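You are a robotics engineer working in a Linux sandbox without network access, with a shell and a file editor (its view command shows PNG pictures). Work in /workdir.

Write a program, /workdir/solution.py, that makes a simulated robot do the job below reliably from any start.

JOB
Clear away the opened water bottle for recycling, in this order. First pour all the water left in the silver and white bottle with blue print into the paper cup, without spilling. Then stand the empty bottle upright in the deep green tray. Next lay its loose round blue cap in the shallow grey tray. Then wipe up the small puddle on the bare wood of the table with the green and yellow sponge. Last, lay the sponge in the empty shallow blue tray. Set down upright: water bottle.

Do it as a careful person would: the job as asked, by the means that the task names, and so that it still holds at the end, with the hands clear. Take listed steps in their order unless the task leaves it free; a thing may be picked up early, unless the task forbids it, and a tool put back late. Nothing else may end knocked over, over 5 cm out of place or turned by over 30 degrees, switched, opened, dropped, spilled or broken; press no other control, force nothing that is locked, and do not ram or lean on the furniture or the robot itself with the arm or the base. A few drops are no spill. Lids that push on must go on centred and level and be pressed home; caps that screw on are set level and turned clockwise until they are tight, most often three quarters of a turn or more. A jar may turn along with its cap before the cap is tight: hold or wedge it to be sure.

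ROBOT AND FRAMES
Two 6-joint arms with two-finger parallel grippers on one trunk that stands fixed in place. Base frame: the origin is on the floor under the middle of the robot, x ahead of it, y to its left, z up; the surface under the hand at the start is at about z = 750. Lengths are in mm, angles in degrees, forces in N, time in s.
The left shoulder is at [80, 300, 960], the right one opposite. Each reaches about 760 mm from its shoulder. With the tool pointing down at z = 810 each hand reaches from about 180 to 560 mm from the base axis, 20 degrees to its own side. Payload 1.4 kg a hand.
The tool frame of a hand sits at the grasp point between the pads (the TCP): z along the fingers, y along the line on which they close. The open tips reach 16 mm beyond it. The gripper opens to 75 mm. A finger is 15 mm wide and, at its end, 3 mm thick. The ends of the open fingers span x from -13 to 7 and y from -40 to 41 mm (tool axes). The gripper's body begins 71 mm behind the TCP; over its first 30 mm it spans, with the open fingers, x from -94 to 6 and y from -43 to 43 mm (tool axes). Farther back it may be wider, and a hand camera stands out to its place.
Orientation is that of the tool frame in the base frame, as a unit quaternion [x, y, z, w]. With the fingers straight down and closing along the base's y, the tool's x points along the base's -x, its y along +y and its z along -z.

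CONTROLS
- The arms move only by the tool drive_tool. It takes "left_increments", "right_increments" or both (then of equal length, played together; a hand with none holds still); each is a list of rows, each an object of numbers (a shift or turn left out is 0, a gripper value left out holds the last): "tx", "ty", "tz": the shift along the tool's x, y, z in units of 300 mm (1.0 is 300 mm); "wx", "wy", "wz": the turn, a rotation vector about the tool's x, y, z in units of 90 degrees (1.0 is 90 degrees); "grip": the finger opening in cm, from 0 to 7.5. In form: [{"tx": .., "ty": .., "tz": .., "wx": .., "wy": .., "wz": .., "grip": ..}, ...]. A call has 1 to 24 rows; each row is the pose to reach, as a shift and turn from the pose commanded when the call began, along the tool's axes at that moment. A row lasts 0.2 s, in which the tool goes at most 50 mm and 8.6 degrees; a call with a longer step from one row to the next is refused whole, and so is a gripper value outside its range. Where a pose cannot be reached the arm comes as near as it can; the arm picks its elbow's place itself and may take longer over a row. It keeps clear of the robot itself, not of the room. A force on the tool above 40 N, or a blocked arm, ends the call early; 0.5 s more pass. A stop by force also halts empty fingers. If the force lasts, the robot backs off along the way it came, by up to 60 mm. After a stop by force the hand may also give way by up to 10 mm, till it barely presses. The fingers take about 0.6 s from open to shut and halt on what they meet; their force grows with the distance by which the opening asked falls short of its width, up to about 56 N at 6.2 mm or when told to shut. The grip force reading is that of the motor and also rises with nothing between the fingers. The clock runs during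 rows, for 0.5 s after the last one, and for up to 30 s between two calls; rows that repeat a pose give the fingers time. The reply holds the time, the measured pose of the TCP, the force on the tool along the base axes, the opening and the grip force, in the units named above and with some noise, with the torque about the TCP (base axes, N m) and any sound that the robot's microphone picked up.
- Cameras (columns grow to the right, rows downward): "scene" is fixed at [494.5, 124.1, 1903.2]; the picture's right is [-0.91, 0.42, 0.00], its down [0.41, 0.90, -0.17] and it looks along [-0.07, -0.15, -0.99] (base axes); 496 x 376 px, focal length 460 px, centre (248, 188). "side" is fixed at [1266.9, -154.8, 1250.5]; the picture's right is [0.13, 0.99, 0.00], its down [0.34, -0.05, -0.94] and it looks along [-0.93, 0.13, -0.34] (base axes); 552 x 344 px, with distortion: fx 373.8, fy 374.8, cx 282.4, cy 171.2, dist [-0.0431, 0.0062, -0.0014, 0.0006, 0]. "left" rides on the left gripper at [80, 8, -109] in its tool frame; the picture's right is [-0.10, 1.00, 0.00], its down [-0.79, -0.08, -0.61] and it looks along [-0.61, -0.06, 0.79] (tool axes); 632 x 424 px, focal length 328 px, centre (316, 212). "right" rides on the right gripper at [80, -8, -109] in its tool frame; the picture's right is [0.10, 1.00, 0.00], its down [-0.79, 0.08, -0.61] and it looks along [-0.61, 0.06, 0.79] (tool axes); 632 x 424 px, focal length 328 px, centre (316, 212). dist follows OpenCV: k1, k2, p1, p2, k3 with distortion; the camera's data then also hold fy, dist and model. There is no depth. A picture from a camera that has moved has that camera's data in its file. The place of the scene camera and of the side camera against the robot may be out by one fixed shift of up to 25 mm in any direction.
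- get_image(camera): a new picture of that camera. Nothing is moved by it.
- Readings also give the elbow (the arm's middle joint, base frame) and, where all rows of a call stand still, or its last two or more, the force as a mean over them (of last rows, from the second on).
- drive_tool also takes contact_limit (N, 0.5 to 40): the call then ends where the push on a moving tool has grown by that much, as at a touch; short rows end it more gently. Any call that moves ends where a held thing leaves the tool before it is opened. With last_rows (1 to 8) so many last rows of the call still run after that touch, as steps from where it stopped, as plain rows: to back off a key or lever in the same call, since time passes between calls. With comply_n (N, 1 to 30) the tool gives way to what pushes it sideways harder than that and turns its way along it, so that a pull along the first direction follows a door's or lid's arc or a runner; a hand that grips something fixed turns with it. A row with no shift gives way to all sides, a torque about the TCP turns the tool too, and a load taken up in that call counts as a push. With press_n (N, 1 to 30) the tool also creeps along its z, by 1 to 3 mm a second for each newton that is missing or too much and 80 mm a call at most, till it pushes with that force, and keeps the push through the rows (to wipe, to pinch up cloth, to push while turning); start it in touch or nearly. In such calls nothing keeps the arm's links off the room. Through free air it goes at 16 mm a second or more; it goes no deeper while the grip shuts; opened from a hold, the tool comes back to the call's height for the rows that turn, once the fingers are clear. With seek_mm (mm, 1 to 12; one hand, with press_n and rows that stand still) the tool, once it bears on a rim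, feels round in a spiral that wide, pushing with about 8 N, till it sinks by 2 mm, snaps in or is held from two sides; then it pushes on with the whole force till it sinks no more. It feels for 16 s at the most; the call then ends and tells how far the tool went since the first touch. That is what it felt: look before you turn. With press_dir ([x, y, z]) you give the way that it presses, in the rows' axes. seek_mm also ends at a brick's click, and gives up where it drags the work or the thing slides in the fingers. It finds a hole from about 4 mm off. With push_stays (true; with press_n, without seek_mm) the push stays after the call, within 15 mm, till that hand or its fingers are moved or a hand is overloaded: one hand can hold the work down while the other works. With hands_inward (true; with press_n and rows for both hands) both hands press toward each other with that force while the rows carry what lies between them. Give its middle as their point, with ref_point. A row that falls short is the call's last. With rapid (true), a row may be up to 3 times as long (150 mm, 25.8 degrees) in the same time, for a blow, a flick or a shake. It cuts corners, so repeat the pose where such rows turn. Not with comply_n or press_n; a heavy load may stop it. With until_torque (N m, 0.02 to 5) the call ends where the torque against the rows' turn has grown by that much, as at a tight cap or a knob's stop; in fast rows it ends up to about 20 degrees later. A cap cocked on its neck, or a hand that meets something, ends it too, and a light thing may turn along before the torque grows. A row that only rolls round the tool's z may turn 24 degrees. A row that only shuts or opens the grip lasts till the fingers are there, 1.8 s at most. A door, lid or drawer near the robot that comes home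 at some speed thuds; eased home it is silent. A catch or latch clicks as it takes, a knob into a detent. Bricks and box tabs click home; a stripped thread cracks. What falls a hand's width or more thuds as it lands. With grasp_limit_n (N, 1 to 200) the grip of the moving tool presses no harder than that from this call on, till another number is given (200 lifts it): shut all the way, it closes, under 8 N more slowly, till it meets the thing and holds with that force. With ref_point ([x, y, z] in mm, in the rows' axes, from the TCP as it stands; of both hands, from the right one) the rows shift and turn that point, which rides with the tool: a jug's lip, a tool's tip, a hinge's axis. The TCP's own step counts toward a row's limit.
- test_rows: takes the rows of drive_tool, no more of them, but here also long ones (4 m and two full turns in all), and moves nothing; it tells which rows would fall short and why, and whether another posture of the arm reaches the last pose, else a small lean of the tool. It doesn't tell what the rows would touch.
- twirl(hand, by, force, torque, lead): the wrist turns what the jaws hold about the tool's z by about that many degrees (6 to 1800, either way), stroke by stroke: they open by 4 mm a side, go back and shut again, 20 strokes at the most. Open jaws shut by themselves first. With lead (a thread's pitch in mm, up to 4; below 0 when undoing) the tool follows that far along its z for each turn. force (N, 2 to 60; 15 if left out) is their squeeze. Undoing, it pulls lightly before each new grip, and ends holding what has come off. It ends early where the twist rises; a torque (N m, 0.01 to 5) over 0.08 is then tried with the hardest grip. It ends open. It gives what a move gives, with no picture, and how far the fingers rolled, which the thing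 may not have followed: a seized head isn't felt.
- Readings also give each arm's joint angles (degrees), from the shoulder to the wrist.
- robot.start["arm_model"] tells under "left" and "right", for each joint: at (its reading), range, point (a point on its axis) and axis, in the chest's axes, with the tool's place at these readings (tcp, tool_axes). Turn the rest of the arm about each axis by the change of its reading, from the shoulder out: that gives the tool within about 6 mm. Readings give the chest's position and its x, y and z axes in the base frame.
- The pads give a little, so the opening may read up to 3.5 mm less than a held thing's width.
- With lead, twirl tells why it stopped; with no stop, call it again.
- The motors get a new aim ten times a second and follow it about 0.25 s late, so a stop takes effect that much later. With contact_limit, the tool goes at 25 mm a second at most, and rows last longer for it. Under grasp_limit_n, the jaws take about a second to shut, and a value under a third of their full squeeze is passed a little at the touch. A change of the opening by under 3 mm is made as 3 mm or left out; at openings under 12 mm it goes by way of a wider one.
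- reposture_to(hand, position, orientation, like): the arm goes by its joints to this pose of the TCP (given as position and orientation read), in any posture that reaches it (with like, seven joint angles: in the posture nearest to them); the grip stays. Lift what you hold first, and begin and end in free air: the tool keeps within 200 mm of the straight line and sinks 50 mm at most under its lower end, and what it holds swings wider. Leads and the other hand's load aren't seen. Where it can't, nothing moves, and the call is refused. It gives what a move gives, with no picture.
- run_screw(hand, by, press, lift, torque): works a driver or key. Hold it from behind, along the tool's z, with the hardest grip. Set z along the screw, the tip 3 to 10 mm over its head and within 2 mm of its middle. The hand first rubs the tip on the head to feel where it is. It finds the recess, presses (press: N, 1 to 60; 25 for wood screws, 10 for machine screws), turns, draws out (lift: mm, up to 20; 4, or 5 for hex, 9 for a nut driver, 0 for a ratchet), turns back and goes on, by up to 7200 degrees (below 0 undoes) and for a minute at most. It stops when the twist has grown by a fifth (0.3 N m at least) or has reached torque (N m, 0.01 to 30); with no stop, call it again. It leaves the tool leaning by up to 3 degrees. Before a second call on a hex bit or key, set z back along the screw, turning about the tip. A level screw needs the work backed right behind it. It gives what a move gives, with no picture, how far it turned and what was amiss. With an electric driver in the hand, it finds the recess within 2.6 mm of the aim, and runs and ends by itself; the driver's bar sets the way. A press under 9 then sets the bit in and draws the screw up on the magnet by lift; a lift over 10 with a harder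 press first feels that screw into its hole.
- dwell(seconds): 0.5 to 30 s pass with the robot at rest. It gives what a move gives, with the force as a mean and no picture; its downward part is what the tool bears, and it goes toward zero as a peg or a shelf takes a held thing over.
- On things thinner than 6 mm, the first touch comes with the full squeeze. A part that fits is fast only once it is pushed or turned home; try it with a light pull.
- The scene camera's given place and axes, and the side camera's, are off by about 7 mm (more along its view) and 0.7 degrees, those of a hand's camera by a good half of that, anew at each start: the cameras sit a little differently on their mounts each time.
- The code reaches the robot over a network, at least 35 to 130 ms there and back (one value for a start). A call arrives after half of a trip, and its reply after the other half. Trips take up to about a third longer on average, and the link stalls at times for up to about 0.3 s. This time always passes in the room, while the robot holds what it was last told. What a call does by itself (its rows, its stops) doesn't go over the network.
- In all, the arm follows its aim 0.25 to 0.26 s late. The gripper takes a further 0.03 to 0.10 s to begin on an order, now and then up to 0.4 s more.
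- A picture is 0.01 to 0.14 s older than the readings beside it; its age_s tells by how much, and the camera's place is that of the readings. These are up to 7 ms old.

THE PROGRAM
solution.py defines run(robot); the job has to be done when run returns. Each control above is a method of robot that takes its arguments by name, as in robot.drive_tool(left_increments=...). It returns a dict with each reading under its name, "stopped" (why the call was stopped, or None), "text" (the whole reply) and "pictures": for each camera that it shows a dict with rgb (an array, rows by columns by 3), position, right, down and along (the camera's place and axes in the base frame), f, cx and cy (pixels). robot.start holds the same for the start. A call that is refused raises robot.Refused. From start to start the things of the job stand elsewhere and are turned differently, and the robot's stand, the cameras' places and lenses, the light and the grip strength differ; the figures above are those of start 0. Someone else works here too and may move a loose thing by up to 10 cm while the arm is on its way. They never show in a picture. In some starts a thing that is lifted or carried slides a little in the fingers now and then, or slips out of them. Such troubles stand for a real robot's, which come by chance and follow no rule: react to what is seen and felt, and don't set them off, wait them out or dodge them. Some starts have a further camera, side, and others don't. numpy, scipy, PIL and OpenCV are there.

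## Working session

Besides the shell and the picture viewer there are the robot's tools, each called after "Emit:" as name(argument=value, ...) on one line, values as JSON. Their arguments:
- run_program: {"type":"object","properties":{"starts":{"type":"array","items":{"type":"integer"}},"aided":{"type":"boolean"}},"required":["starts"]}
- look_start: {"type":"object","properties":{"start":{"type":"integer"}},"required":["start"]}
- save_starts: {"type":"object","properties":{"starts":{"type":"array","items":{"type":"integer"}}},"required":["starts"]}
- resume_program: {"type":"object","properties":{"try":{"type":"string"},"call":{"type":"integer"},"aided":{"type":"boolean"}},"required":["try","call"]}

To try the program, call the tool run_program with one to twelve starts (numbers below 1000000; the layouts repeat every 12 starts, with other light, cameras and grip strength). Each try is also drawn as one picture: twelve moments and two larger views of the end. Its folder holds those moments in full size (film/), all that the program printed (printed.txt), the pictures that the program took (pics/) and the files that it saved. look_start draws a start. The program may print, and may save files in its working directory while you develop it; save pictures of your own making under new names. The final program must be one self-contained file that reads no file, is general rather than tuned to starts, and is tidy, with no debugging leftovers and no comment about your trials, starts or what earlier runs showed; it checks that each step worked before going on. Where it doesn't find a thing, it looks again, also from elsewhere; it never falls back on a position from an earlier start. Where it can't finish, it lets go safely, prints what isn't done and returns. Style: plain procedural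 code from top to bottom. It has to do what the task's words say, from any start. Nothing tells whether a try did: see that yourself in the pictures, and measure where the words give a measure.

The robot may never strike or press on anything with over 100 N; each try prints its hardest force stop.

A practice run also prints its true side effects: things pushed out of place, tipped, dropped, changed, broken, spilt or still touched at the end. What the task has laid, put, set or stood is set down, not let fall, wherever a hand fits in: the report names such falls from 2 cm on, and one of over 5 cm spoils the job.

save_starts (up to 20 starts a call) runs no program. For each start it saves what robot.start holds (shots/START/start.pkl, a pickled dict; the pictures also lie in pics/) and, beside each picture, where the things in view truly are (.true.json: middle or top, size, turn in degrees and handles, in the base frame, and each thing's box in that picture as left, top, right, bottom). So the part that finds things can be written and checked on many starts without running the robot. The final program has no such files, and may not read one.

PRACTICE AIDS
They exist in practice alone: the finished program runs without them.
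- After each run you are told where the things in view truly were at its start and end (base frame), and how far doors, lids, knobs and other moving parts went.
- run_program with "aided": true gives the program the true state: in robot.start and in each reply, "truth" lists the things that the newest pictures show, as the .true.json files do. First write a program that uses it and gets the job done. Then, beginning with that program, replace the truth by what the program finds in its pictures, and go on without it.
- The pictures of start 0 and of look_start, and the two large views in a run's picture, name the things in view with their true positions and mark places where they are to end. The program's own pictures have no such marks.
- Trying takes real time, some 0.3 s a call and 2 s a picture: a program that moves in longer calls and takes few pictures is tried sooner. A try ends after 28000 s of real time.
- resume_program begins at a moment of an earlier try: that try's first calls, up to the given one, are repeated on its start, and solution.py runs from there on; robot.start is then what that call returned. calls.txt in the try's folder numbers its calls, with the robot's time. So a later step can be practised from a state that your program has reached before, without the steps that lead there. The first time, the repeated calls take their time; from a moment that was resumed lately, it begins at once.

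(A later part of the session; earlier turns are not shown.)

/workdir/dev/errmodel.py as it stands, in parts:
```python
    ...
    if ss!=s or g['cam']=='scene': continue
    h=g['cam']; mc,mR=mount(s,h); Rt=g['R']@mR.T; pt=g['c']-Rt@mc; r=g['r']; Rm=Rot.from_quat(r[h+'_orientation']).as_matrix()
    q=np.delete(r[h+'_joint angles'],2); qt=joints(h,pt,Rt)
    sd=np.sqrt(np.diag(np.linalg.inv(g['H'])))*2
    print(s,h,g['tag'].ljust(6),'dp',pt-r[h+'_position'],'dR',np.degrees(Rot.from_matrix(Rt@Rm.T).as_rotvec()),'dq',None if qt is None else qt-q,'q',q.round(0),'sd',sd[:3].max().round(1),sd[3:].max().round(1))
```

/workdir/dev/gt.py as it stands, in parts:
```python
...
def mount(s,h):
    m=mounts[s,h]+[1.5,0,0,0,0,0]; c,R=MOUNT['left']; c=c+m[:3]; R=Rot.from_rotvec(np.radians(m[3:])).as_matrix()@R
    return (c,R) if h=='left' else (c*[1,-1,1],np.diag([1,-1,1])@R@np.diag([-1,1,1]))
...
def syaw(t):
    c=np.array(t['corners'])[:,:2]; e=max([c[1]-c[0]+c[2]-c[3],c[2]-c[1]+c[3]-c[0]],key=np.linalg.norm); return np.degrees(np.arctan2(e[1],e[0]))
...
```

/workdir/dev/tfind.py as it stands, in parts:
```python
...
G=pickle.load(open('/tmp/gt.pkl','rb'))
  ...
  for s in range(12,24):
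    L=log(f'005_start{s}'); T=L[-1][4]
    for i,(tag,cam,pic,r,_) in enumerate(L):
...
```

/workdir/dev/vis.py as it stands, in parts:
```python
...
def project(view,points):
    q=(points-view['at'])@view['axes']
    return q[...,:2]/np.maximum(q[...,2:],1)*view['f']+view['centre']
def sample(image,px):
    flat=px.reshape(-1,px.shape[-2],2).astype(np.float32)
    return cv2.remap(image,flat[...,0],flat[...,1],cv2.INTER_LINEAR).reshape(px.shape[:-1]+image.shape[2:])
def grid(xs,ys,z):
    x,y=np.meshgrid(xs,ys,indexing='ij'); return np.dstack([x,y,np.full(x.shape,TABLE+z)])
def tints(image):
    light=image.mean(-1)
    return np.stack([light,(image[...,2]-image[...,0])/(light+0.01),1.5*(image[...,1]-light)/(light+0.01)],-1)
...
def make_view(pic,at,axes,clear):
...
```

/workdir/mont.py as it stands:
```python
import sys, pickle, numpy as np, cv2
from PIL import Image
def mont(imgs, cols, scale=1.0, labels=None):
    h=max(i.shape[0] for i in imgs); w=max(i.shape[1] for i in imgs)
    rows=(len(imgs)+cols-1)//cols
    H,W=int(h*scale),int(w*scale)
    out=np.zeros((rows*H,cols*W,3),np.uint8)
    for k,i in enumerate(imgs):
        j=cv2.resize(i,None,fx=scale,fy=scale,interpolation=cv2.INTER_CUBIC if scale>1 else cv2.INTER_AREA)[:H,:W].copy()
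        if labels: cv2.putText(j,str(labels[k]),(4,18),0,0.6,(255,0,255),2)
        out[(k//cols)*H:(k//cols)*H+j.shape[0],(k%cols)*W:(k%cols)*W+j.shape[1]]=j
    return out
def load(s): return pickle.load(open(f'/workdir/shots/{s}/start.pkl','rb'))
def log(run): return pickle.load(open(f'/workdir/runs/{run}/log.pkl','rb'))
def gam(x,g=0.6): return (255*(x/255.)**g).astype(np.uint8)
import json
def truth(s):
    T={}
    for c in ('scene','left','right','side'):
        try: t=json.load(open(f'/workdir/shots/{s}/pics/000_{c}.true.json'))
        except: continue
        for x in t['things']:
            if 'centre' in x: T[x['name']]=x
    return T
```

View /workdir/pics/t.png

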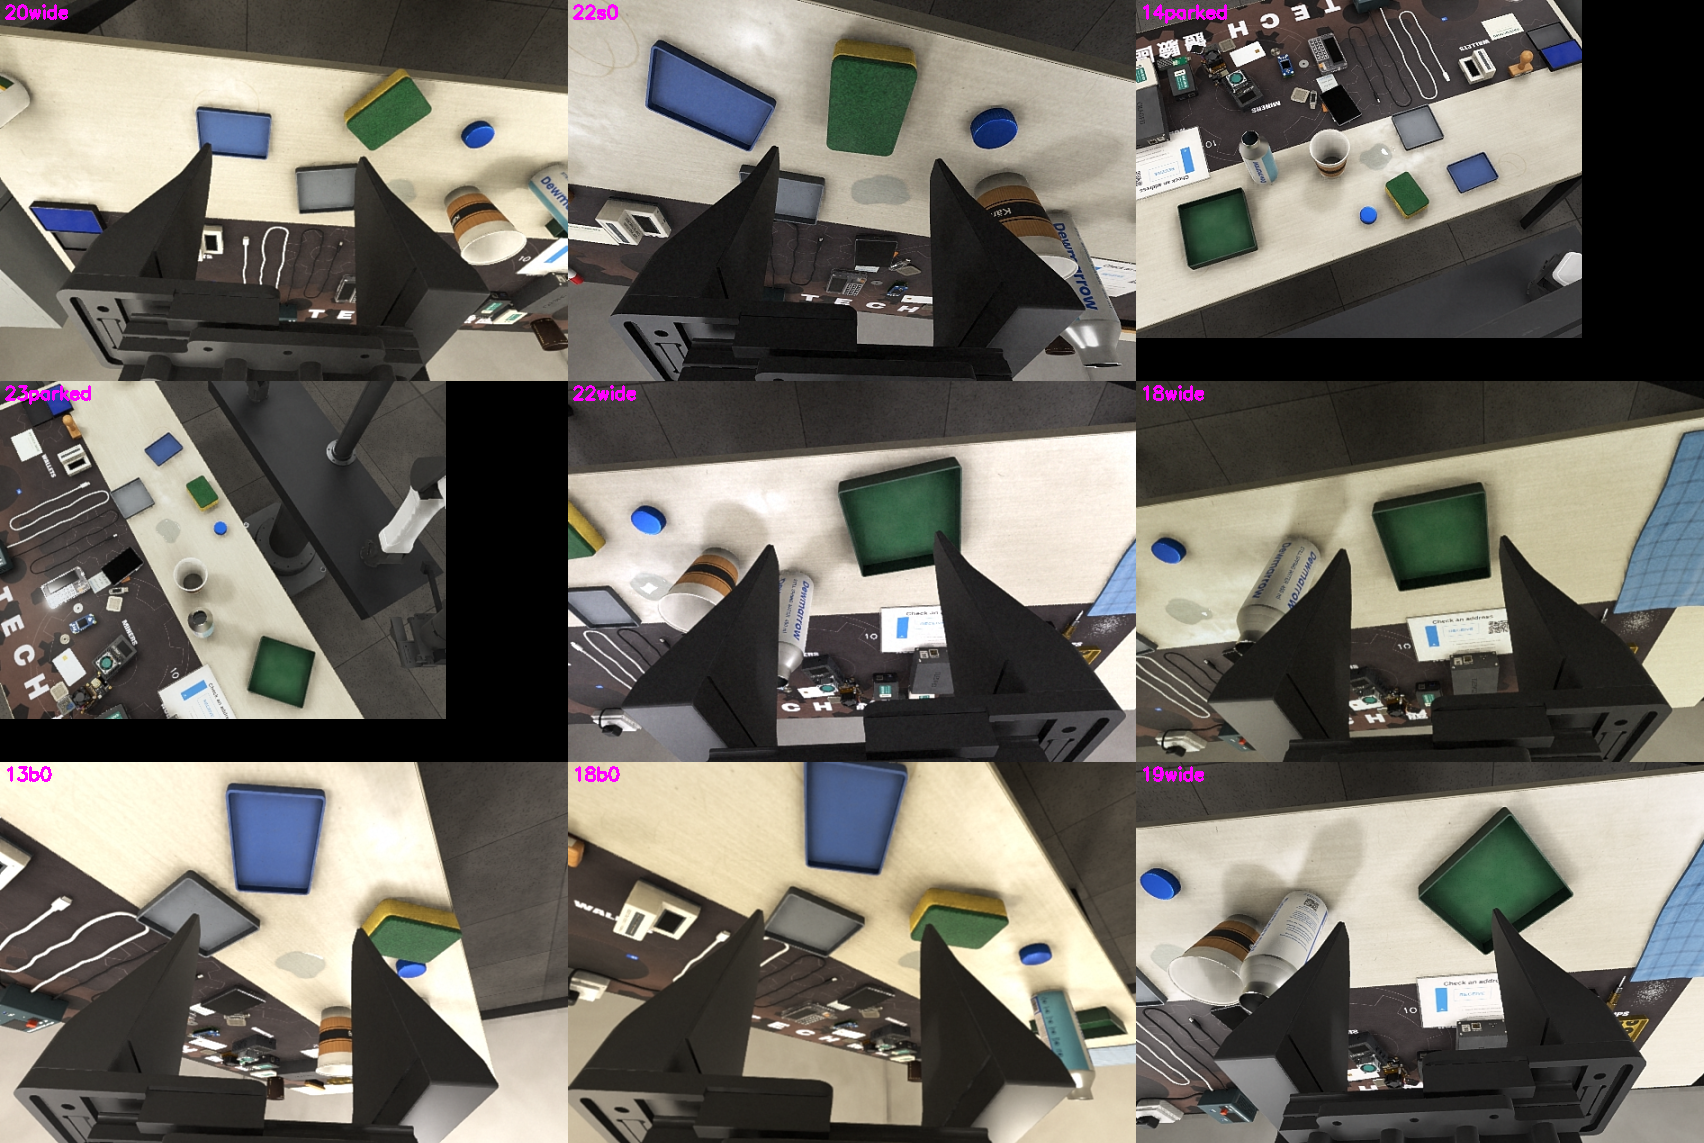

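```bash
cd /workdir; cat > /tmp/v.py <<'E'
from mont import *
L=log('004_start0'); print([(l[0],l[1][0]) for l in L])
ims=[];lb=[]
for tag,cam in (('l4b','left'),('l5b','left'),('lift','left'),('tau70','left'),('tau135','left'),('touch','left'),('tau90','right'),('tau100','right'),('tau135','right'),('parked','scene'),('poured','scene'),('end','scene'),('c4','right'),('c7','right'),('s4','right'),('w0','right'),('w31','right'),('w4','right'),('b1b','right'),('b3','right')):
    ims.append([l[2]['rgb'] for l in L if l[0]==tag and l[1]==cam][0]); lb.append(f'{tag}')
Image.fromarray(mont(ims,4,.76,lb)).save('pics/t.png')
E
./py /tmp/v.py
```

```text
[('start', 'l'), ('start', 'r'), ('parked', 's'), ('l1', 'l'), ('l3', 'l'), ('l4b', 'l'), ('l5b', 'l'), ('held', 'l'), ('held', 's'), ('lift', 'l'), ('lift', 's'), ('watch', 'r'), ('p0', 'l'), ('tau50', 'r'), ('tau50', 'l'), ('tau70', 'r'), ('tau70', 'l'), ('tau80', 'r'), ('tau80', 'l'), ('tau90', 'r'), ('tau90', 'l'), ('tau100', 'r'), ('tau100', 'l'), ('tau115', 'r'), ('tau115', 'l'), ('tau135', 'r'), ('tau135', 'l'), ('tau135', 'r'), ('tau135', 'l'), ('poured', 's'), ('poured', 's'), ('back', 's'), ('over', 'l'), ('low', 'l'), ('touch', 'l'), ('away', 'l'), ('away2', 'l'), ('c0', 'r'), ('c1b', 'r'), ('c2', 'r'), ('c3', 'r'), ('c4', 'r'), ('c5', 'r'), ('c6', 'r'), ('c7', 'r'), ('c8', 'r'), ('s0', 'r'), ('s1b', 'r'), ('s2b', 'r'), ('s3', 'r'), ('s3', 's'), ('s4', 'r'), ('w0', 'r'), ('w1', 'r'), ('w2', 'r'), ('w30', 'r'), ('w31', 'r'), ('w32', 'r'), ('w33', 'r'), ('w4', 'r'), ('w4', 's'), ('b0', 'r'), ('b1b', 'r'), ('b2', 'r'), ('b3', 'r'), ('end', 's')]
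```

View /workdir/pics/t.png

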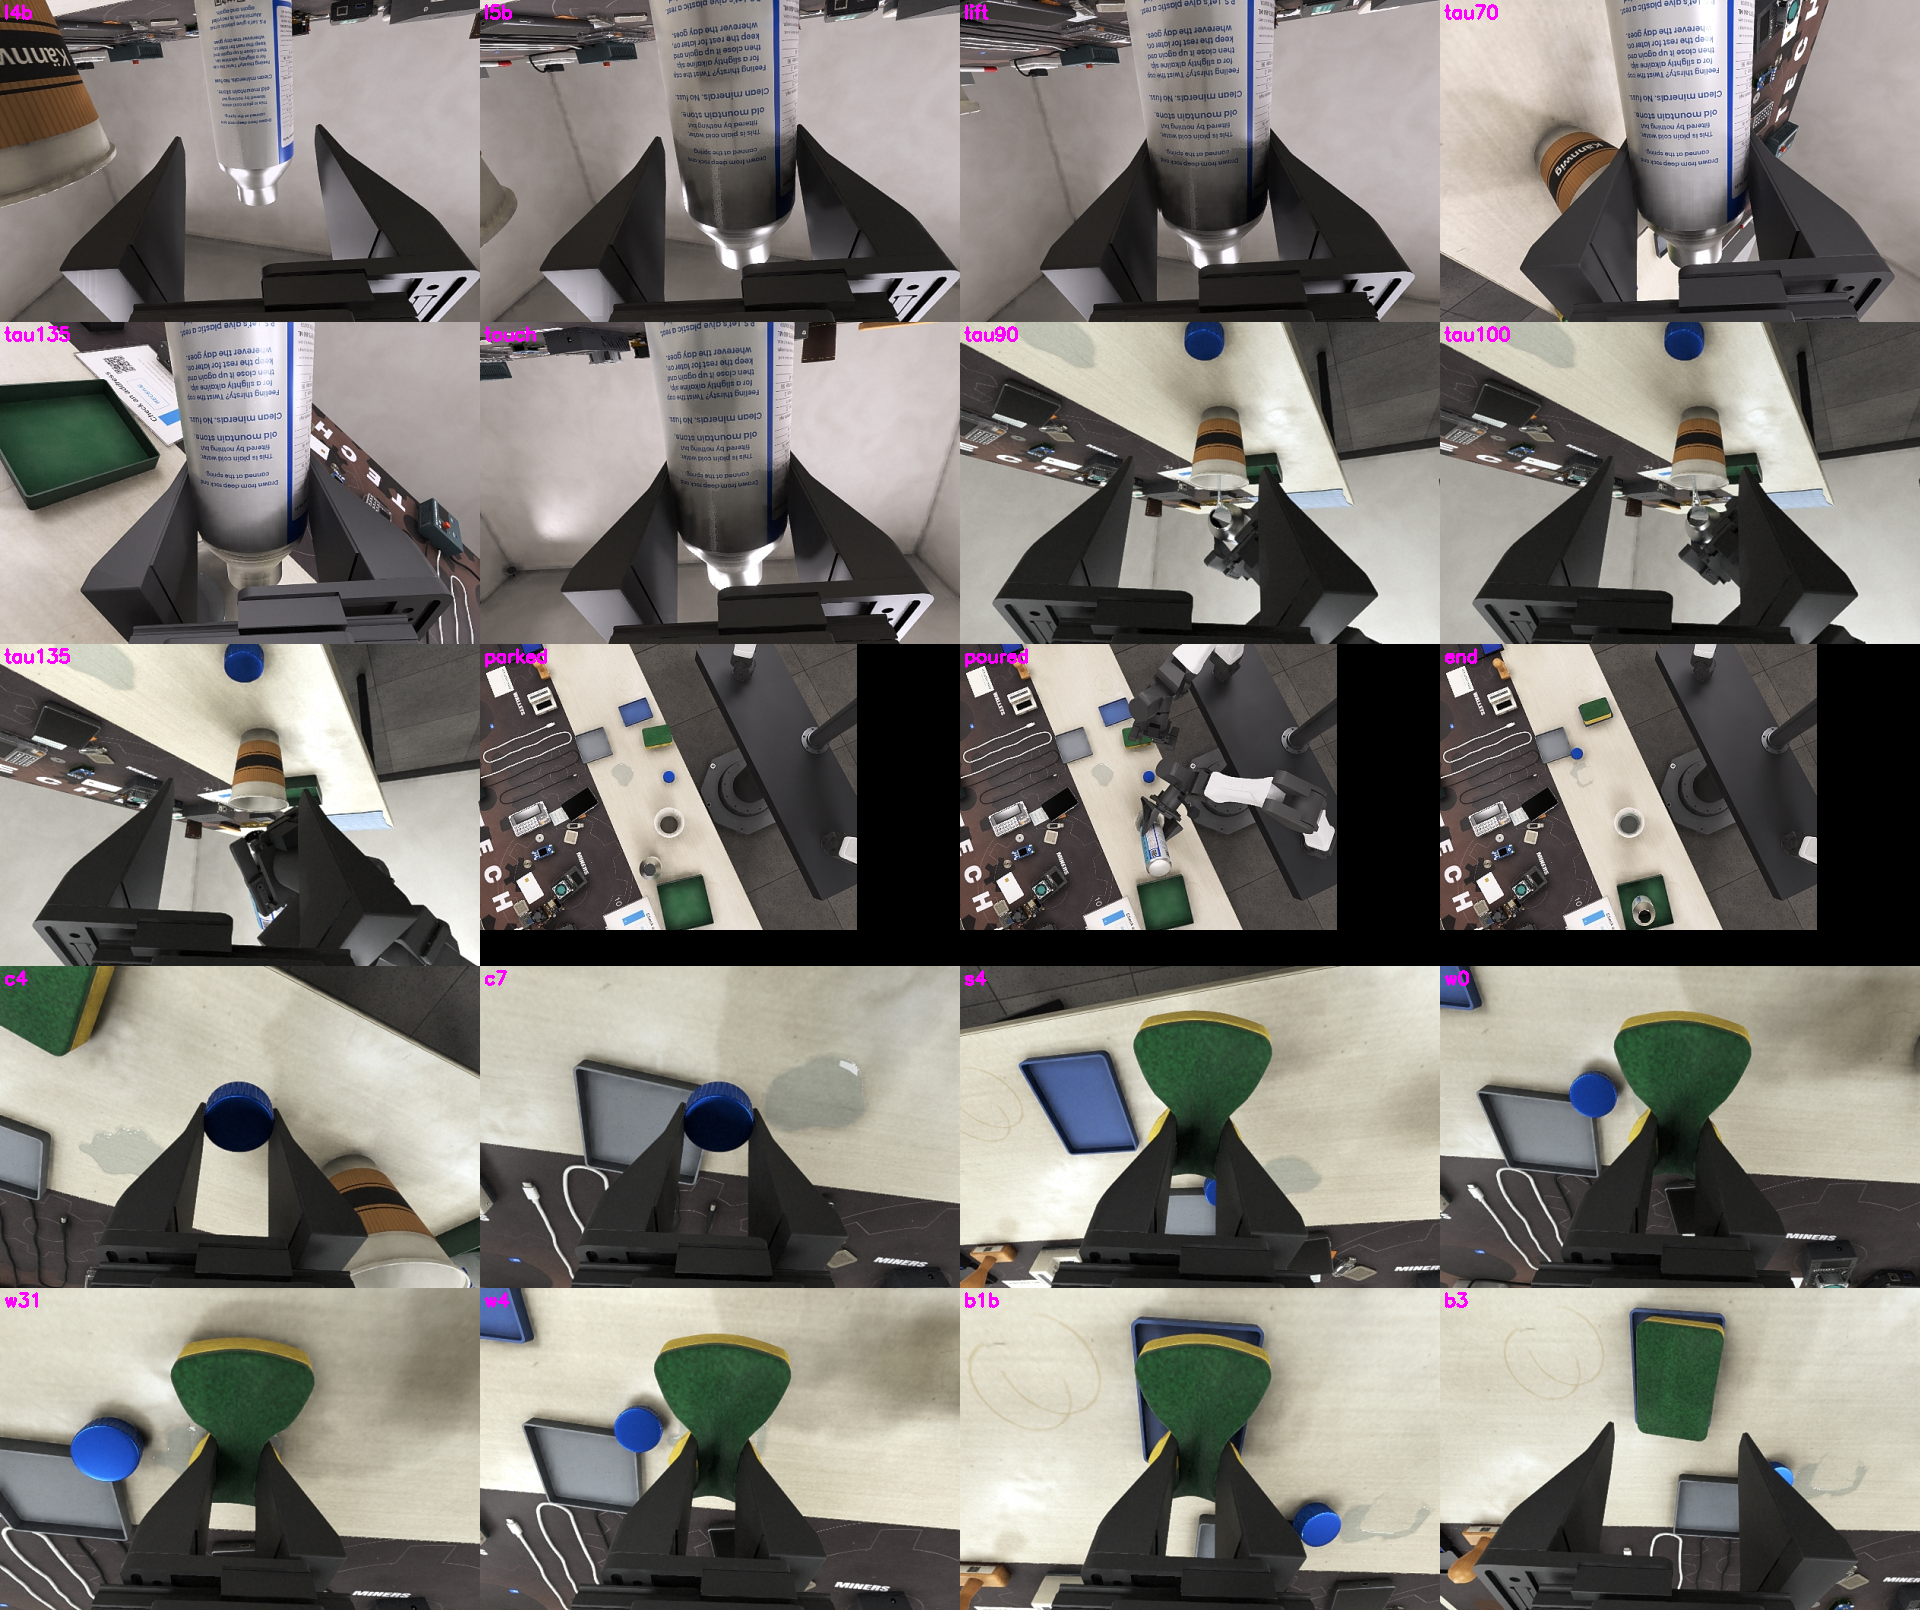

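```bash
cd /workdir; cat > /tmp/v.py <<'E'
from tfind import *
ims=[];lb=[]
for s in range(12,24):
    L=log(f'005_start{s}'); T=L[-1][4]; row=[]
    for i,(tag,cam,pic,r,_) in enumerate(L):
        if (tag,cam) not in (('parked','scene'),('c0','right')): continue
        g=G[s,i]; H,W=pic['rgb'].shape[:2]; fm=np.unpackbits(g['fm'])[:H*W].reshape(H,W)>0
        v=make_view(pic,g['c'],g['R'],~fm); px=project(v,grid(np.arange(400,640,1.6),np.arange(-230,30,1.6),0))
        f=cv2.GaussianBlur(sample(v['image'],px),(0,0),1); t=tints(f)
        row+=[np.clip(f*200,0,255).astype(np.uint8),np.clip(128+t[...,1:2]*1200,0,255).repeat(3,2).astype(np.uint8),np.clip(128+t[...,2:]*4000,0,255).repeat(3,2).astype(np.uint8)]
    ims.append(np.hstack(row)); lb.append(s)
Image.fromarray(mont(ims,2,1,lb)).save('pics/t.png')
E
./py /tmp/v.py
```

```text
(no output)
```

View /workdir/pics/t.png

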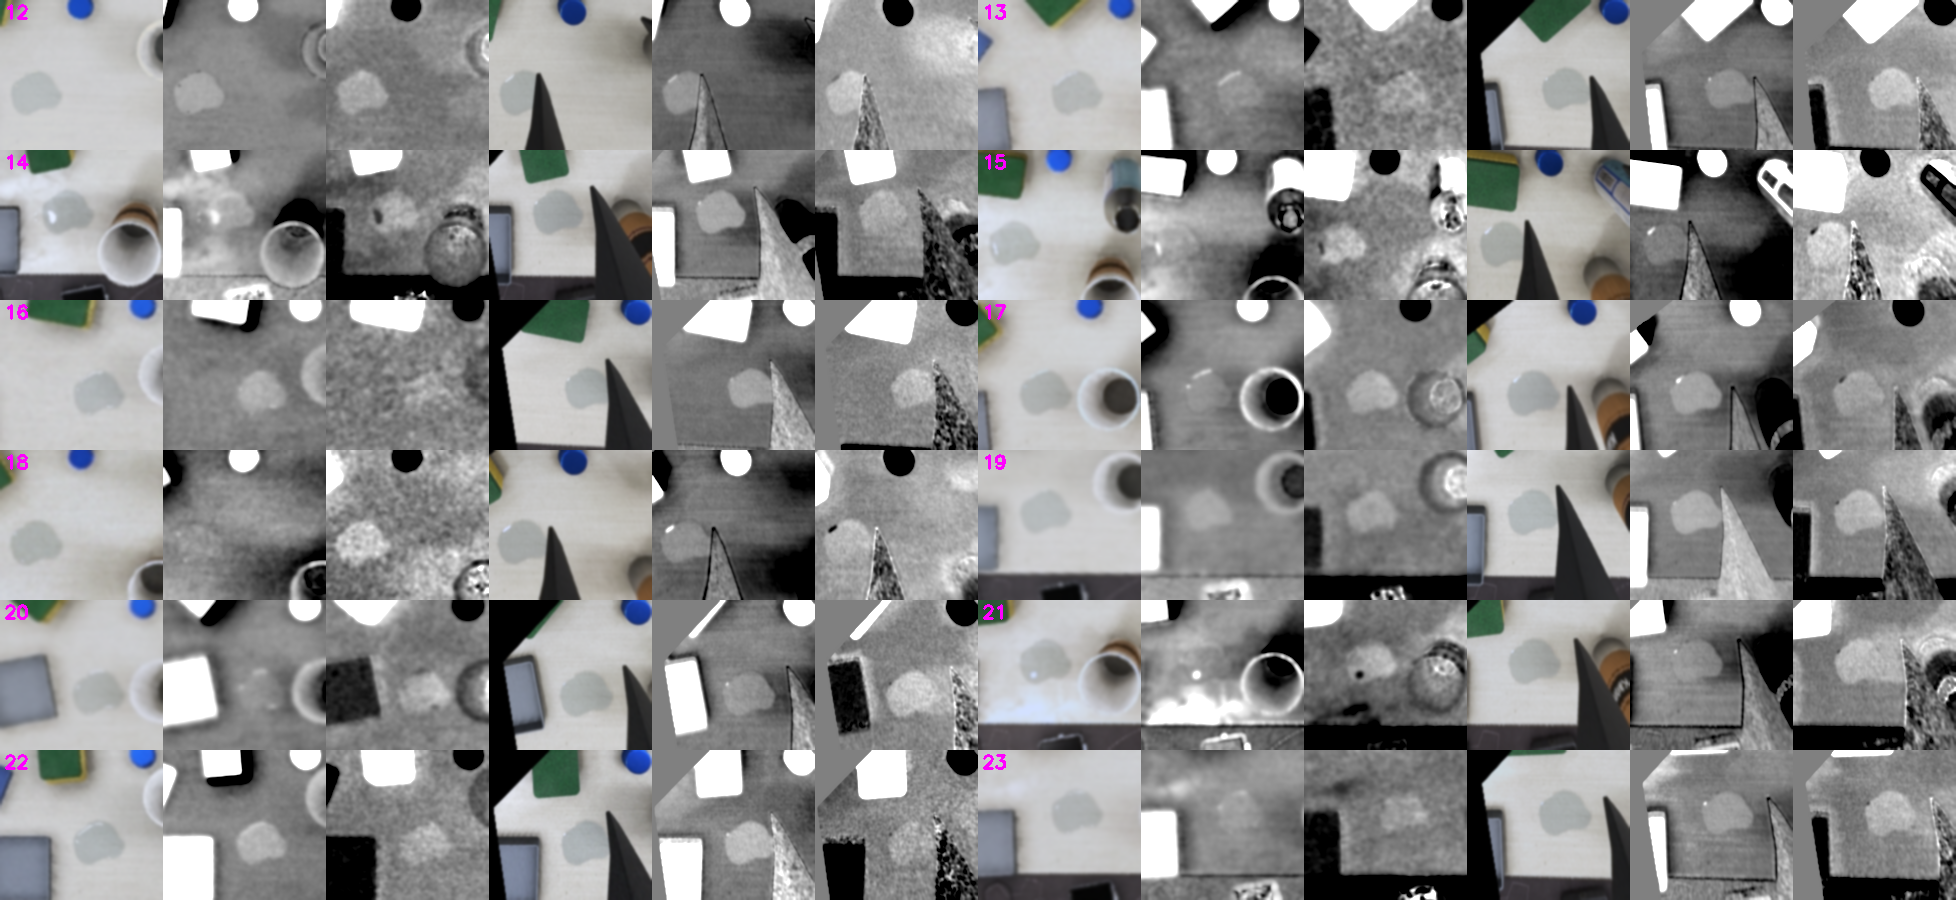

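```bash
cd /workdir; cat > /tmp/v.py <<'E'
from tfind import *
ims=[];lb=[]
def feat(v):
    r=np.log(v['image'][...,0]+.01); a=np.hypot(*np.gradient(cv2.GaussianBlur(r,(0,0),1.0)-cv2.GaussianBlur(r,(0,0),5)))
    px=project(v,grid(np.arange(330,650,1.6),np.arange(-330,200,1.6),0))
    f=sample(v['image'],px); bright=cv2.erode(((f.min(2)>.6)&(sample(v['clear'],px)>.99)).astype(np.uint8),np.ones((7,7)))
    return np.vstack([np.clip(f*200,0,255).astype(np.uint8),np.dstack([np.clip(sample(a,px)*7000,0,255)*bright]*2+[np.clip(sample(a,px)*7000,0,255)*bright+60*(1-bright)]).astype(np.uint8)])
for s in (13,14,15,18,19,20,21,23):
    L=log(f'005_start{s}'); T=L[-1][4]; row=[]
    for i,(tag,cam,pic,r,_) in enumerate(L):
        if (tag,cam) not in (('parked','scene'),('c0','right')): continue
        g=G[s,i]; H,W=pic['rgb'].shape[:2]; fm=np.unpackbits(g['fm'])[:H*W].reshape(H,W)>0
        ims.append(feat(make_view(pic,g['c'],g['R'],~fm))); lb.append(f'{s}{cam}')
for tag,cam,pic,r,_ in log('004_start0'):
    if tag in('end','b3'):
        ims.append(feat(make_view(pic,pic['position'],np.array([pic['right'],pic['down'],pic['along']]).T,np.ones(pic['rgb'].shape[:2])))); lb.append(tag)
Image.fromarray(mont(ims,6,1,lb)).save('pics/t.png')
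E
./py /tmp/v.py
```

```text
(no output)
```

View /workdir/pics/t.png

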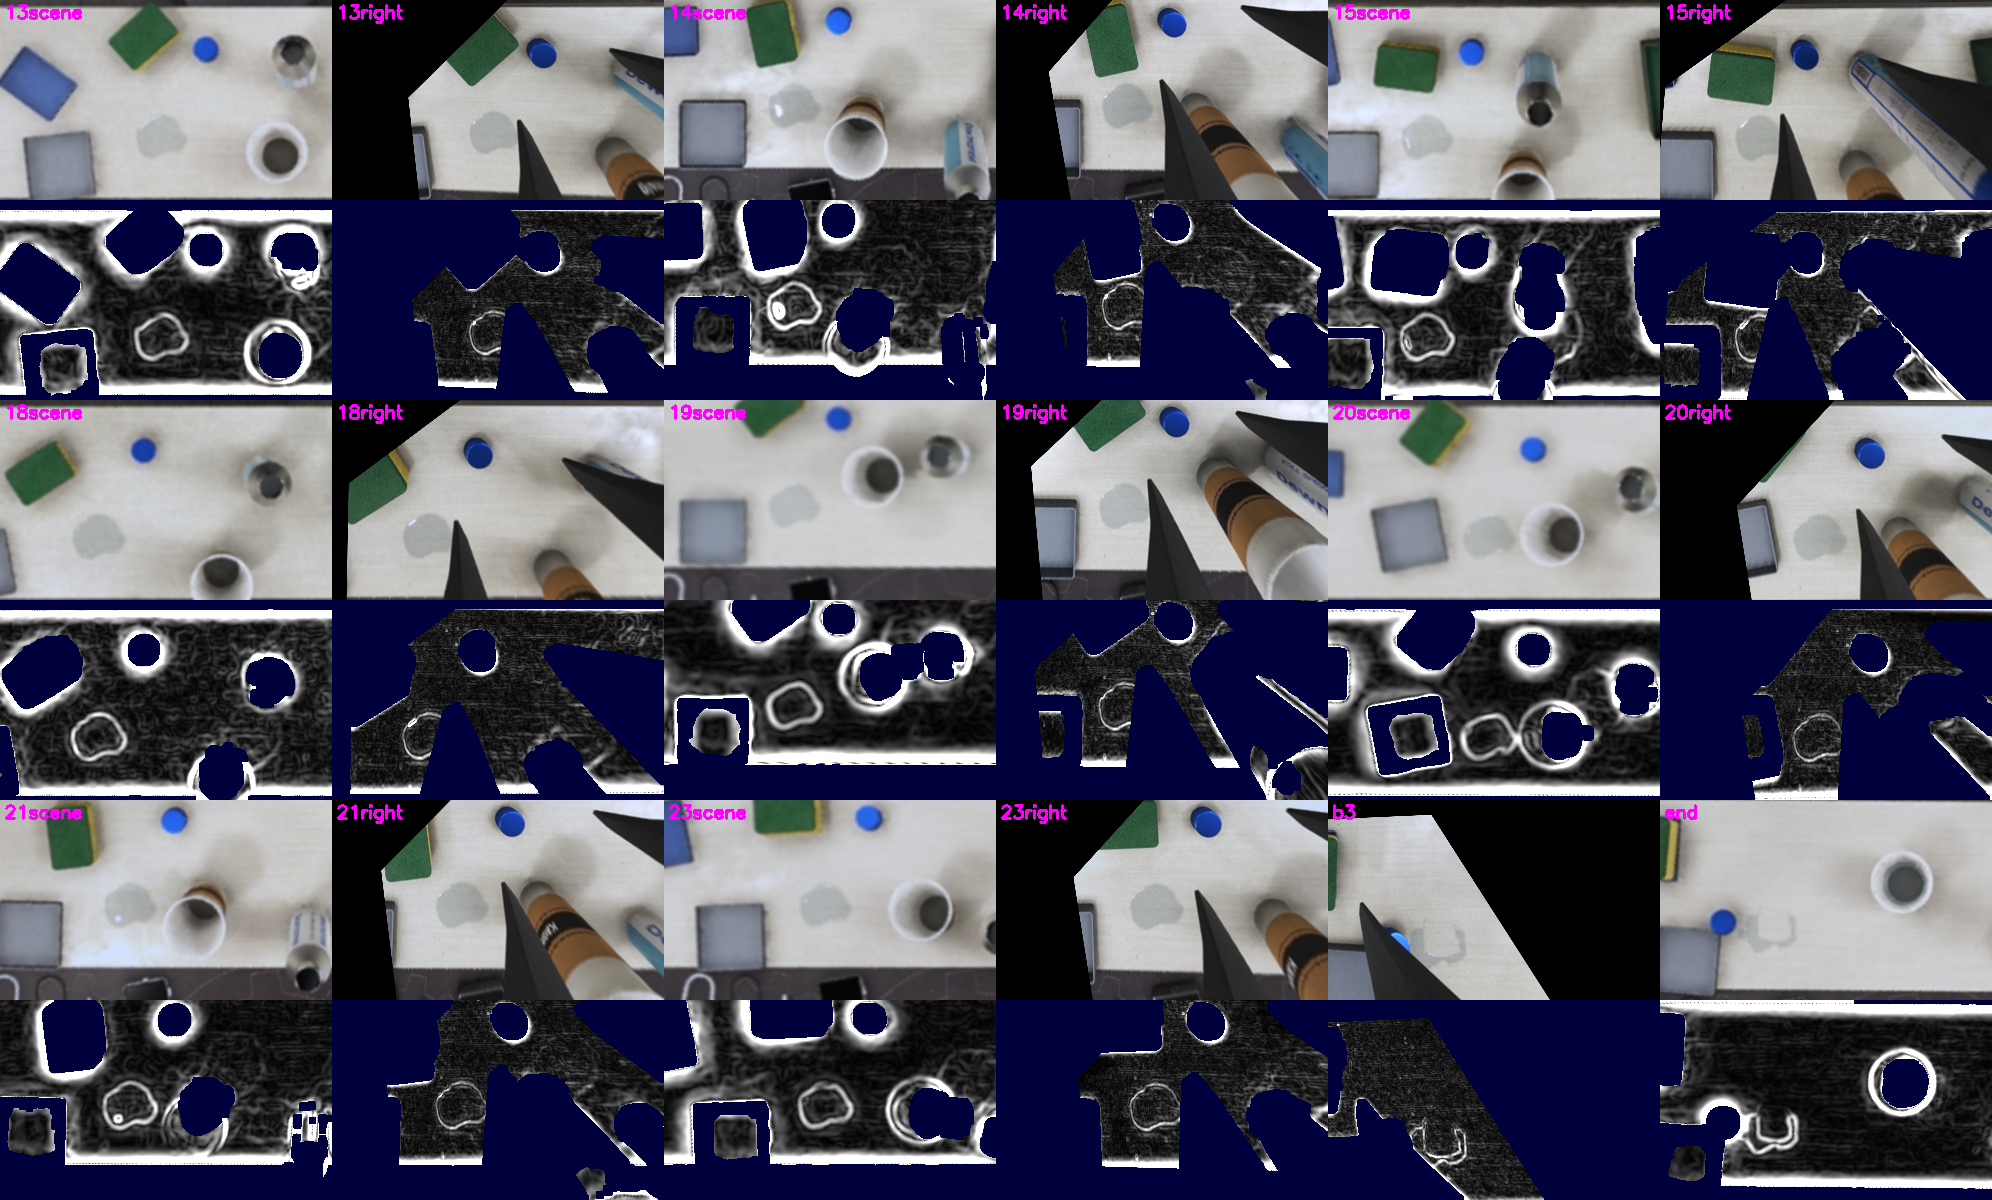

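```bash
cd /workdir; cat > dev/p1_geometry.py <<'E'
"""Pour a bottle out into a cup, put bottle, cap and sponge in their trays and wipe up a puddle.

Lengths are in mm and angles in degrees. A pose is (position, rotation matrix), a place on the
table is (x, y, yaw). A check that fails raises RuntimeError, and the step is then tried anew.
"""
import cv2
import numpy as np
from scipy.spatial.transform import Rotation

TABLE = 750.0
TRAY_FLOOR = 2.0
OPEN = 75.0
UP = np.array([0.0, 0.0, 1.0])
WORK_AREA = ((250, 700), (-580, 580))
CELL = 2.0

SIDE = {'left': 1, 'right': -1}
LINKS = np.array([264.0, 252.2, 74.0])
KINK = 13.77
WRIST = np.array([-44.0, 0.0, -166.3])
JOINT_LOW = np.array([-148, -88, KINK + 12, -88, 2, -118])
JOINT_HIGH = np.array([173, 118, 175, 88, 178, 118])
# Outline of an open finger as the hand camera sees it, from the outer edge round the tip.
FINGER_OUTLINE = np.array([[7.5, 51.3, -31], [7.5, 43.8, -13], [7.5, 40.2, 9], [5, 38.5, 15.5],
                           [3, 37.5, 16.4], [-5, 37.5, 16.6], [-17.5, 37.5, 4], [-32, 37.5, -17]])

# Each thing as a stack of level cuts: height, half length, half width, corner radius.
CUTS = {
    'bottle': [(z, r, r, r) for z, r in ((0, 28), (5, 31.2), (50, 31.2), (95, 31.2), (140, 31.2),
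                                         (163, 18), (180, 16))],
    'cup': [(z, r, r, r) for z, r in ((0, 30), (18, 32.5), (52, 37), (86, 41), (111, 44.7))],
    'cap': [(z, r, r, r) for z, r in ((0, 19.8), (13.5, 19.8), (15.5, 18))],
    'sponge': [(0, 44.5, 29.5, 7), (28, 45, 30, 8), (31.5, 43.5, 28.5, 7)],
    'green tray': [(0, 75, 75, 4), (28, 75, 75, 4)],
    'grey tray': [(0, 52, 52, 4), (12.4, 52, 52, 4)],
    'blue tray': [(0, 52, 38, 4), (10, 52, 38, 4)],
}
# Lightness, blueness and greenness of each top against the wood's: (mean, spread).
COLOUR = {
    'bottle': ((0.2, 0.1, 0), (0.22, 0.6, 0.2)),
    'label': ((0.65, 0.2, 0), (0.4, 0.9, 0.3)),
    'cup': ((0.75, 0, 0), (0.5, 0.18, 0.08)),
    'cap': ((0.5, 1.6, -0.35), (0.55, 0.6, 0.35)),
    'sponge': ((0.33, 0.2, 0.52), (0.25, 0.25, 0.27)),
    'green tray': ((0.25, 0.22, 0.47), (0.25, 0.27, 0.27)),
    'grey tray': ((0.64, 0.18, -0.04), (0.25, 0.12, 0.08)),
    'blue tray': ((0.5, 0.8, -0.18), (0.38, 0.35, 0.2)),
}

# What the robot knows at the moment; filled by run().
S = {}


# ---------------------------------------------------------------- geometry

def spin(vector):
    return cv2.Rodrigues(np.radians(np.asarray(vector, float)))[0]


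def turn_between(a, b):
    """The rotation vector, in the axes of a, that leads from a to b."""
    return np.degrees(Rotation.from_matrix(a.T @ b).as_rotvec())


def facing(yaw, pitch):
    """Tool axes with the fingers pointing along yaw and pitch below level, camera underneath."""
    return spin(UP * yaw) @ spin([0, 90 + pitch, 0])


def chain(outer, inner):
    return outer[0] + outer[1] @ inner[0], outer[1] @ inner[1]


def carry(frame, points):
    return frame[0] + points @ frame[1].T


def frame_at(place, yaw=0.0, height=0.0):
    return np.array([place[0], place[1], TABLE + height]), spin(UP * (place[2] + yaw))


def backed(goal, distance):
    return goal[0] - distance * goal[1][:, 2], goal[1]


def raised(goal, height):
    return goal[0] + height * UP, goal[1]


def apart(a, b):
    return np.hypot(a[0] - b[0], a[1] - b[1])


def symmetry(name):
    """The turn after which a thing looks the same; 0 for a round one."""
    _, length, width, corner = CUTS[name][0]
    return 0 if length == corner else 90 if length == width else 180


def rim_distance(x, y, length, width, corner):
    u, v = abs(x) - length + corner, abs(y) - width + corner
    return np.hypot(np.maximum(u, 0), np.maximum(v, 0)) + np.minimum(np.maximum(u, v), 0) - corner


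def shell(cuts):
    angles = np.radians(np.arange(5, 360, 10))
    c, s = np.cos(angles), np.sin(angles)
    return np.vstack([np.c_[(a - r) * np.sign(c) + r * c, (b - r) * np.sign(s) + r * s, z + 0 * c]
                      for z, a, b, r in cuts])


def grid(xs, ys, height):
    x, y = np.meshgrid(xs, ys, indexing='ij')
    return np.dstack([x, y, np.full(x.shape, TABLE + height)])


# ---------------------------------------------------------------- the arms

def shoulder(hand):
    return S['chest'] + [60, 300 * SIDE[hand], 0]


def bearing(hand, point):
    x, y = point[:2] - shoulder(hand)[:2]
    return np.degrees(np.arctan2(y, x))


def lean(hand, point):
    """The turn from the tool axes that the motors read to those that its camera has shown."""
    return spin(spin(UP * bearing(hand, point)) @ S['tilt'][hand])


def as_true(hand, position, axes):
    return position + S['shift'][hand], lean(hand, position) @ axes


def as_read(hand, position, axes):
    position = position - S['shift'][hand]
    return position, lean(hand, position).T @ axes


def reading(hand):
    now = S['readings']
    return (np.array(now[hand + '_position']),
            Rotation.from_quat(now[hand + '_orientation']).as_matrix())


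def pose(hand):
    return as_true(hand, *reading(hand))


def opening(hand):
    return S['readings'][hand + '_grip_width']


def joints(hand, goal):
    """Joint angles for a tool pose; beyond reach, the elbow reads less than straight."""
    position, axes = as_read(hand, *goal)
    side, wrist, along = SIDE[hand], position + axes @ WRIST - shoulder(hand), axes[:, 2]
    azimuth = np.arctan2(wrist[1], wrist[0])
    out = np.array([np.cos(azimuth), np.sin(azimuth), 0])
    across = np.array([-out[1], out[0], 0])
    slope = (np.arctan2(along @ out, along[2]) + 1.2) % (2 * np.pi) - 1.2
    level = out * np.cos(slope) - UP * np.sin(slope)
    r, h = wrist @ out - 20 - LINKS[2] * np.sin(slope), wrist[2] - LINKS[2] * np.cos(slope)
    cosine = (r * r + h * h - LINKS[0] ** 2 - LINKS[1] ** 2) / (2 * LINKS[0] * LINKS[1])
    bend = np.arccos(np.clip(cosine, -1, 1)) - max(cosine - 1, 0)
    upper = np.arctan2(r, h) - np.arctan2(LINKS[1] * np.sin(bend), LINKS[0] + LINKS[1] * np.cos(bend))
    angles = [-side * azimuth, upper, bend, slope - upper - bend,
              side * np.arcsin(np.clip(along @ across, -1, 1)),
              side * np.arctan2(level @ axes[:, 1], level @ axes[:, 0])]
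    return np.degrees(angles) + [0, 0, KINK, -KINK, 90, 0]


def posture(hand, angles):
    """The tool pose for these joint angles, and the joints' places from shoulder to wrist."""
    side = SIDE[hand]
    slopes = np.radians(np.cumsum(angles[1:4]) - [0, KINK, 0])
    plane = spin(UP * -side * angles[0])
    links = np.c_[LINKS * np.sin(slopes), np.zeros(3), LINKS * np.cos(slopes)]
    bones = shoulder(hand) + np.cumsum(np.vstack([[20, 0, 0], links]), axis=0) @ plane.T
    axes = (plane @ spin([0, np.degrees(slopes[2]), 0]) @ spin([side * (90 - angles[4]), 0, 0])
            @ spin(UP * -side * angles[5]))
    return as_true(hand, bones[-1] - axes @ WRIST, axes), bones + S['shift'][hand]


def joint_room(hand, path):
    angles = np.array([joints(hand, goal) for goal in path])
    return min((angles - JOINT_LOW).min(), (JOINT_HIGH - angles).min())


def rod(radius, *corners):
    points = np.vstack([np.linspace(a, b, 5) for a, b in zip(corners, corners[1:])])
    return np.c_[points, np.full(len(points), radius)]


def hand_parts(hand, width=None):
    """The gripper and what it holds, as convex clusters of balls (x, y, z, r) in tool axes."""
    h = (opening(hand) if width is None else width) / 2
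    w = max(h + 17, 35)
    parts = [rod(1.5, (6, s * (h + 27), -64), (6, s * (h + 7), -14), (4, s * (h + 1), 15),
                 (-5, s * (h + 1), 16), (-33, s * (h + 1), -18), (-92, s * (h + 1), -64))
             for s in (1, -1)]
    parts.append(rod(11, (-4, w, -73), (-84, w, -73), (-84, -w, -73), (-4, -w, -73), (-4, w, -73)))
    parts.append(rod(36, (-44, 0, -115), WRIST))
    parts.append(rod(17, (82, 8 * SIDE[hand], -113), (20, 0, -135)))
    if S['held'][hand]:
        position, axes = S['hold'][hand]
        points = (shell(CUTS[S['held'][hand]]) - position) @ axes
        parts.append(np.c_[points, np.ones(len(points))])
    return parts


def arm_parts(hand, goal):
    bones = posture(hand, joints(hand, goal))[1]
    return [rod(45, a, b) for a, b in zip(bones, bones[1:])]


def lying():
    return {name: place for name, place in S['places'].items() if name not in S['held'].values()}


def free_room(hand, path, ignore=(), width=None):
    """For each pose, the gap between the arm with its load and the nearest thing."""
    parts = np.vstack(hand_parts(hand, width))
    balls = np.array([np.vstack([np.c_[carry(goal, parts[:, :3]), parts[:, 3]], *arm_parts(hand, goal)])
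                      for goal in path])
    height = balls[..., 2] - TABLE
    gaps = np.full(height.shape, 999.0) if 'table' in ignore else height
    for name, place in lying().items():
        if name not in ignore:
            origin, axes = frame_at(place)
            local, cuts = (balls[..., :3] - origin) @ axes, np.array(CUTS[name])
            size = [np.interp(height, cuts[:, 0], cuts[:, k]) for k in (1, 2, 3)]
            beside, above = rim_distance(local[..., 0], local[..., 1], *size), height - cuts[-1, 0]
            gap = np.hypot(np.maximum(beside, 0), np.maximum(above, 0))
            gaps = np.minimum(gaps, gap + np.minimum(np.maximum(beside, above), 0))
    return (gaps - balls[..., 3]).min(axis=1)


def choose(hand, options, ignore, what, width=None):
    """Of options (choice, cost, poses), the choice that leaves most room to things and joints."""
    best, best_score = None, -np.inf
    for choice, cost, path in options:
        slack = joint_room(hand, path)
        if slack > 0:
            gap = free_room(hand, path, ignore, width).min()
            score = min(gap, 20) + 0.3 * min(gap, 45) + min(slack, 12) - cost
            if gap > 2 and score > best_score:
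                best, best_score = choice, score
    if best is None:
        raise RuntimeError('no room or reach to ' + what)
    return best


# ---------------------------------------------------------------- moving

def line(start, goal, step=30.0, swing=6.0):
    shift, turn = goal[0] - start[0], turn_between(start[1], goal[1])
    count = int(max(np.linalg.norm(shift) / step, np.linalg.norm(turn) / swing)) + 1
    return [(start[0] + shift * k, start[1] @ spin(turn * k)) for k in np.linspace(0, 1, count + 1)[1:]]


def arc(hand, start, goal, step, swing):
    """Poses from start to goal with all joints turning evenly, eased at both ends."""
    first, last = joints(hand, start), joints(hand, goal)
    shares = np.linspace(0, 1, 25)
    fine = [posture(hand, first + (last - first) * k)[0] for k in shares]
    rows = np.cumsum([0] + [max(np.linalg.norm(b[0] - a[0]) / step,
                                np.linalg.norm(turn_between(a[1], b[1])) / swing) + 1e-6
                            for a, b in zip(fine, fine[1:])])
    t = np.linspace(0, 1, int(1.3 * rows[-1]) + 2)[1:]
    eased = 0.45 * t + 0.55 * t * t * (3 - 2 * t)
    return [posture(hand, first + (last - first) * k)[0] for k in np.interp(eased * rows[-1], rows, shares)]


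def send(hand, rows, **options):
    S['readings'] = reply = S['robot'].drive_tool(**{hand + '_increments': rows}, **options)
    return reply['stopped']


def drive(hand, path, **options):
    """Play poses, counted from where the tool is, which takes up the joints' lag."""
    path = [reading(hand)] + [as_read(hand, *goal) for goal in path]
    for first in range(0, len(path) - 1, 24):
        origin, axes = path[first]
        rows = [dict(zip(('tx', 'ty', 'tz', 'wx', 'wy', 'wz'),
                         np.r_[(p - origin) @ axes / 300, turn_between(axes, r) / 90].tolist()))
                for p, r in path[first + 1:first + 25]]
        stopped = send(hand, rows, **options)
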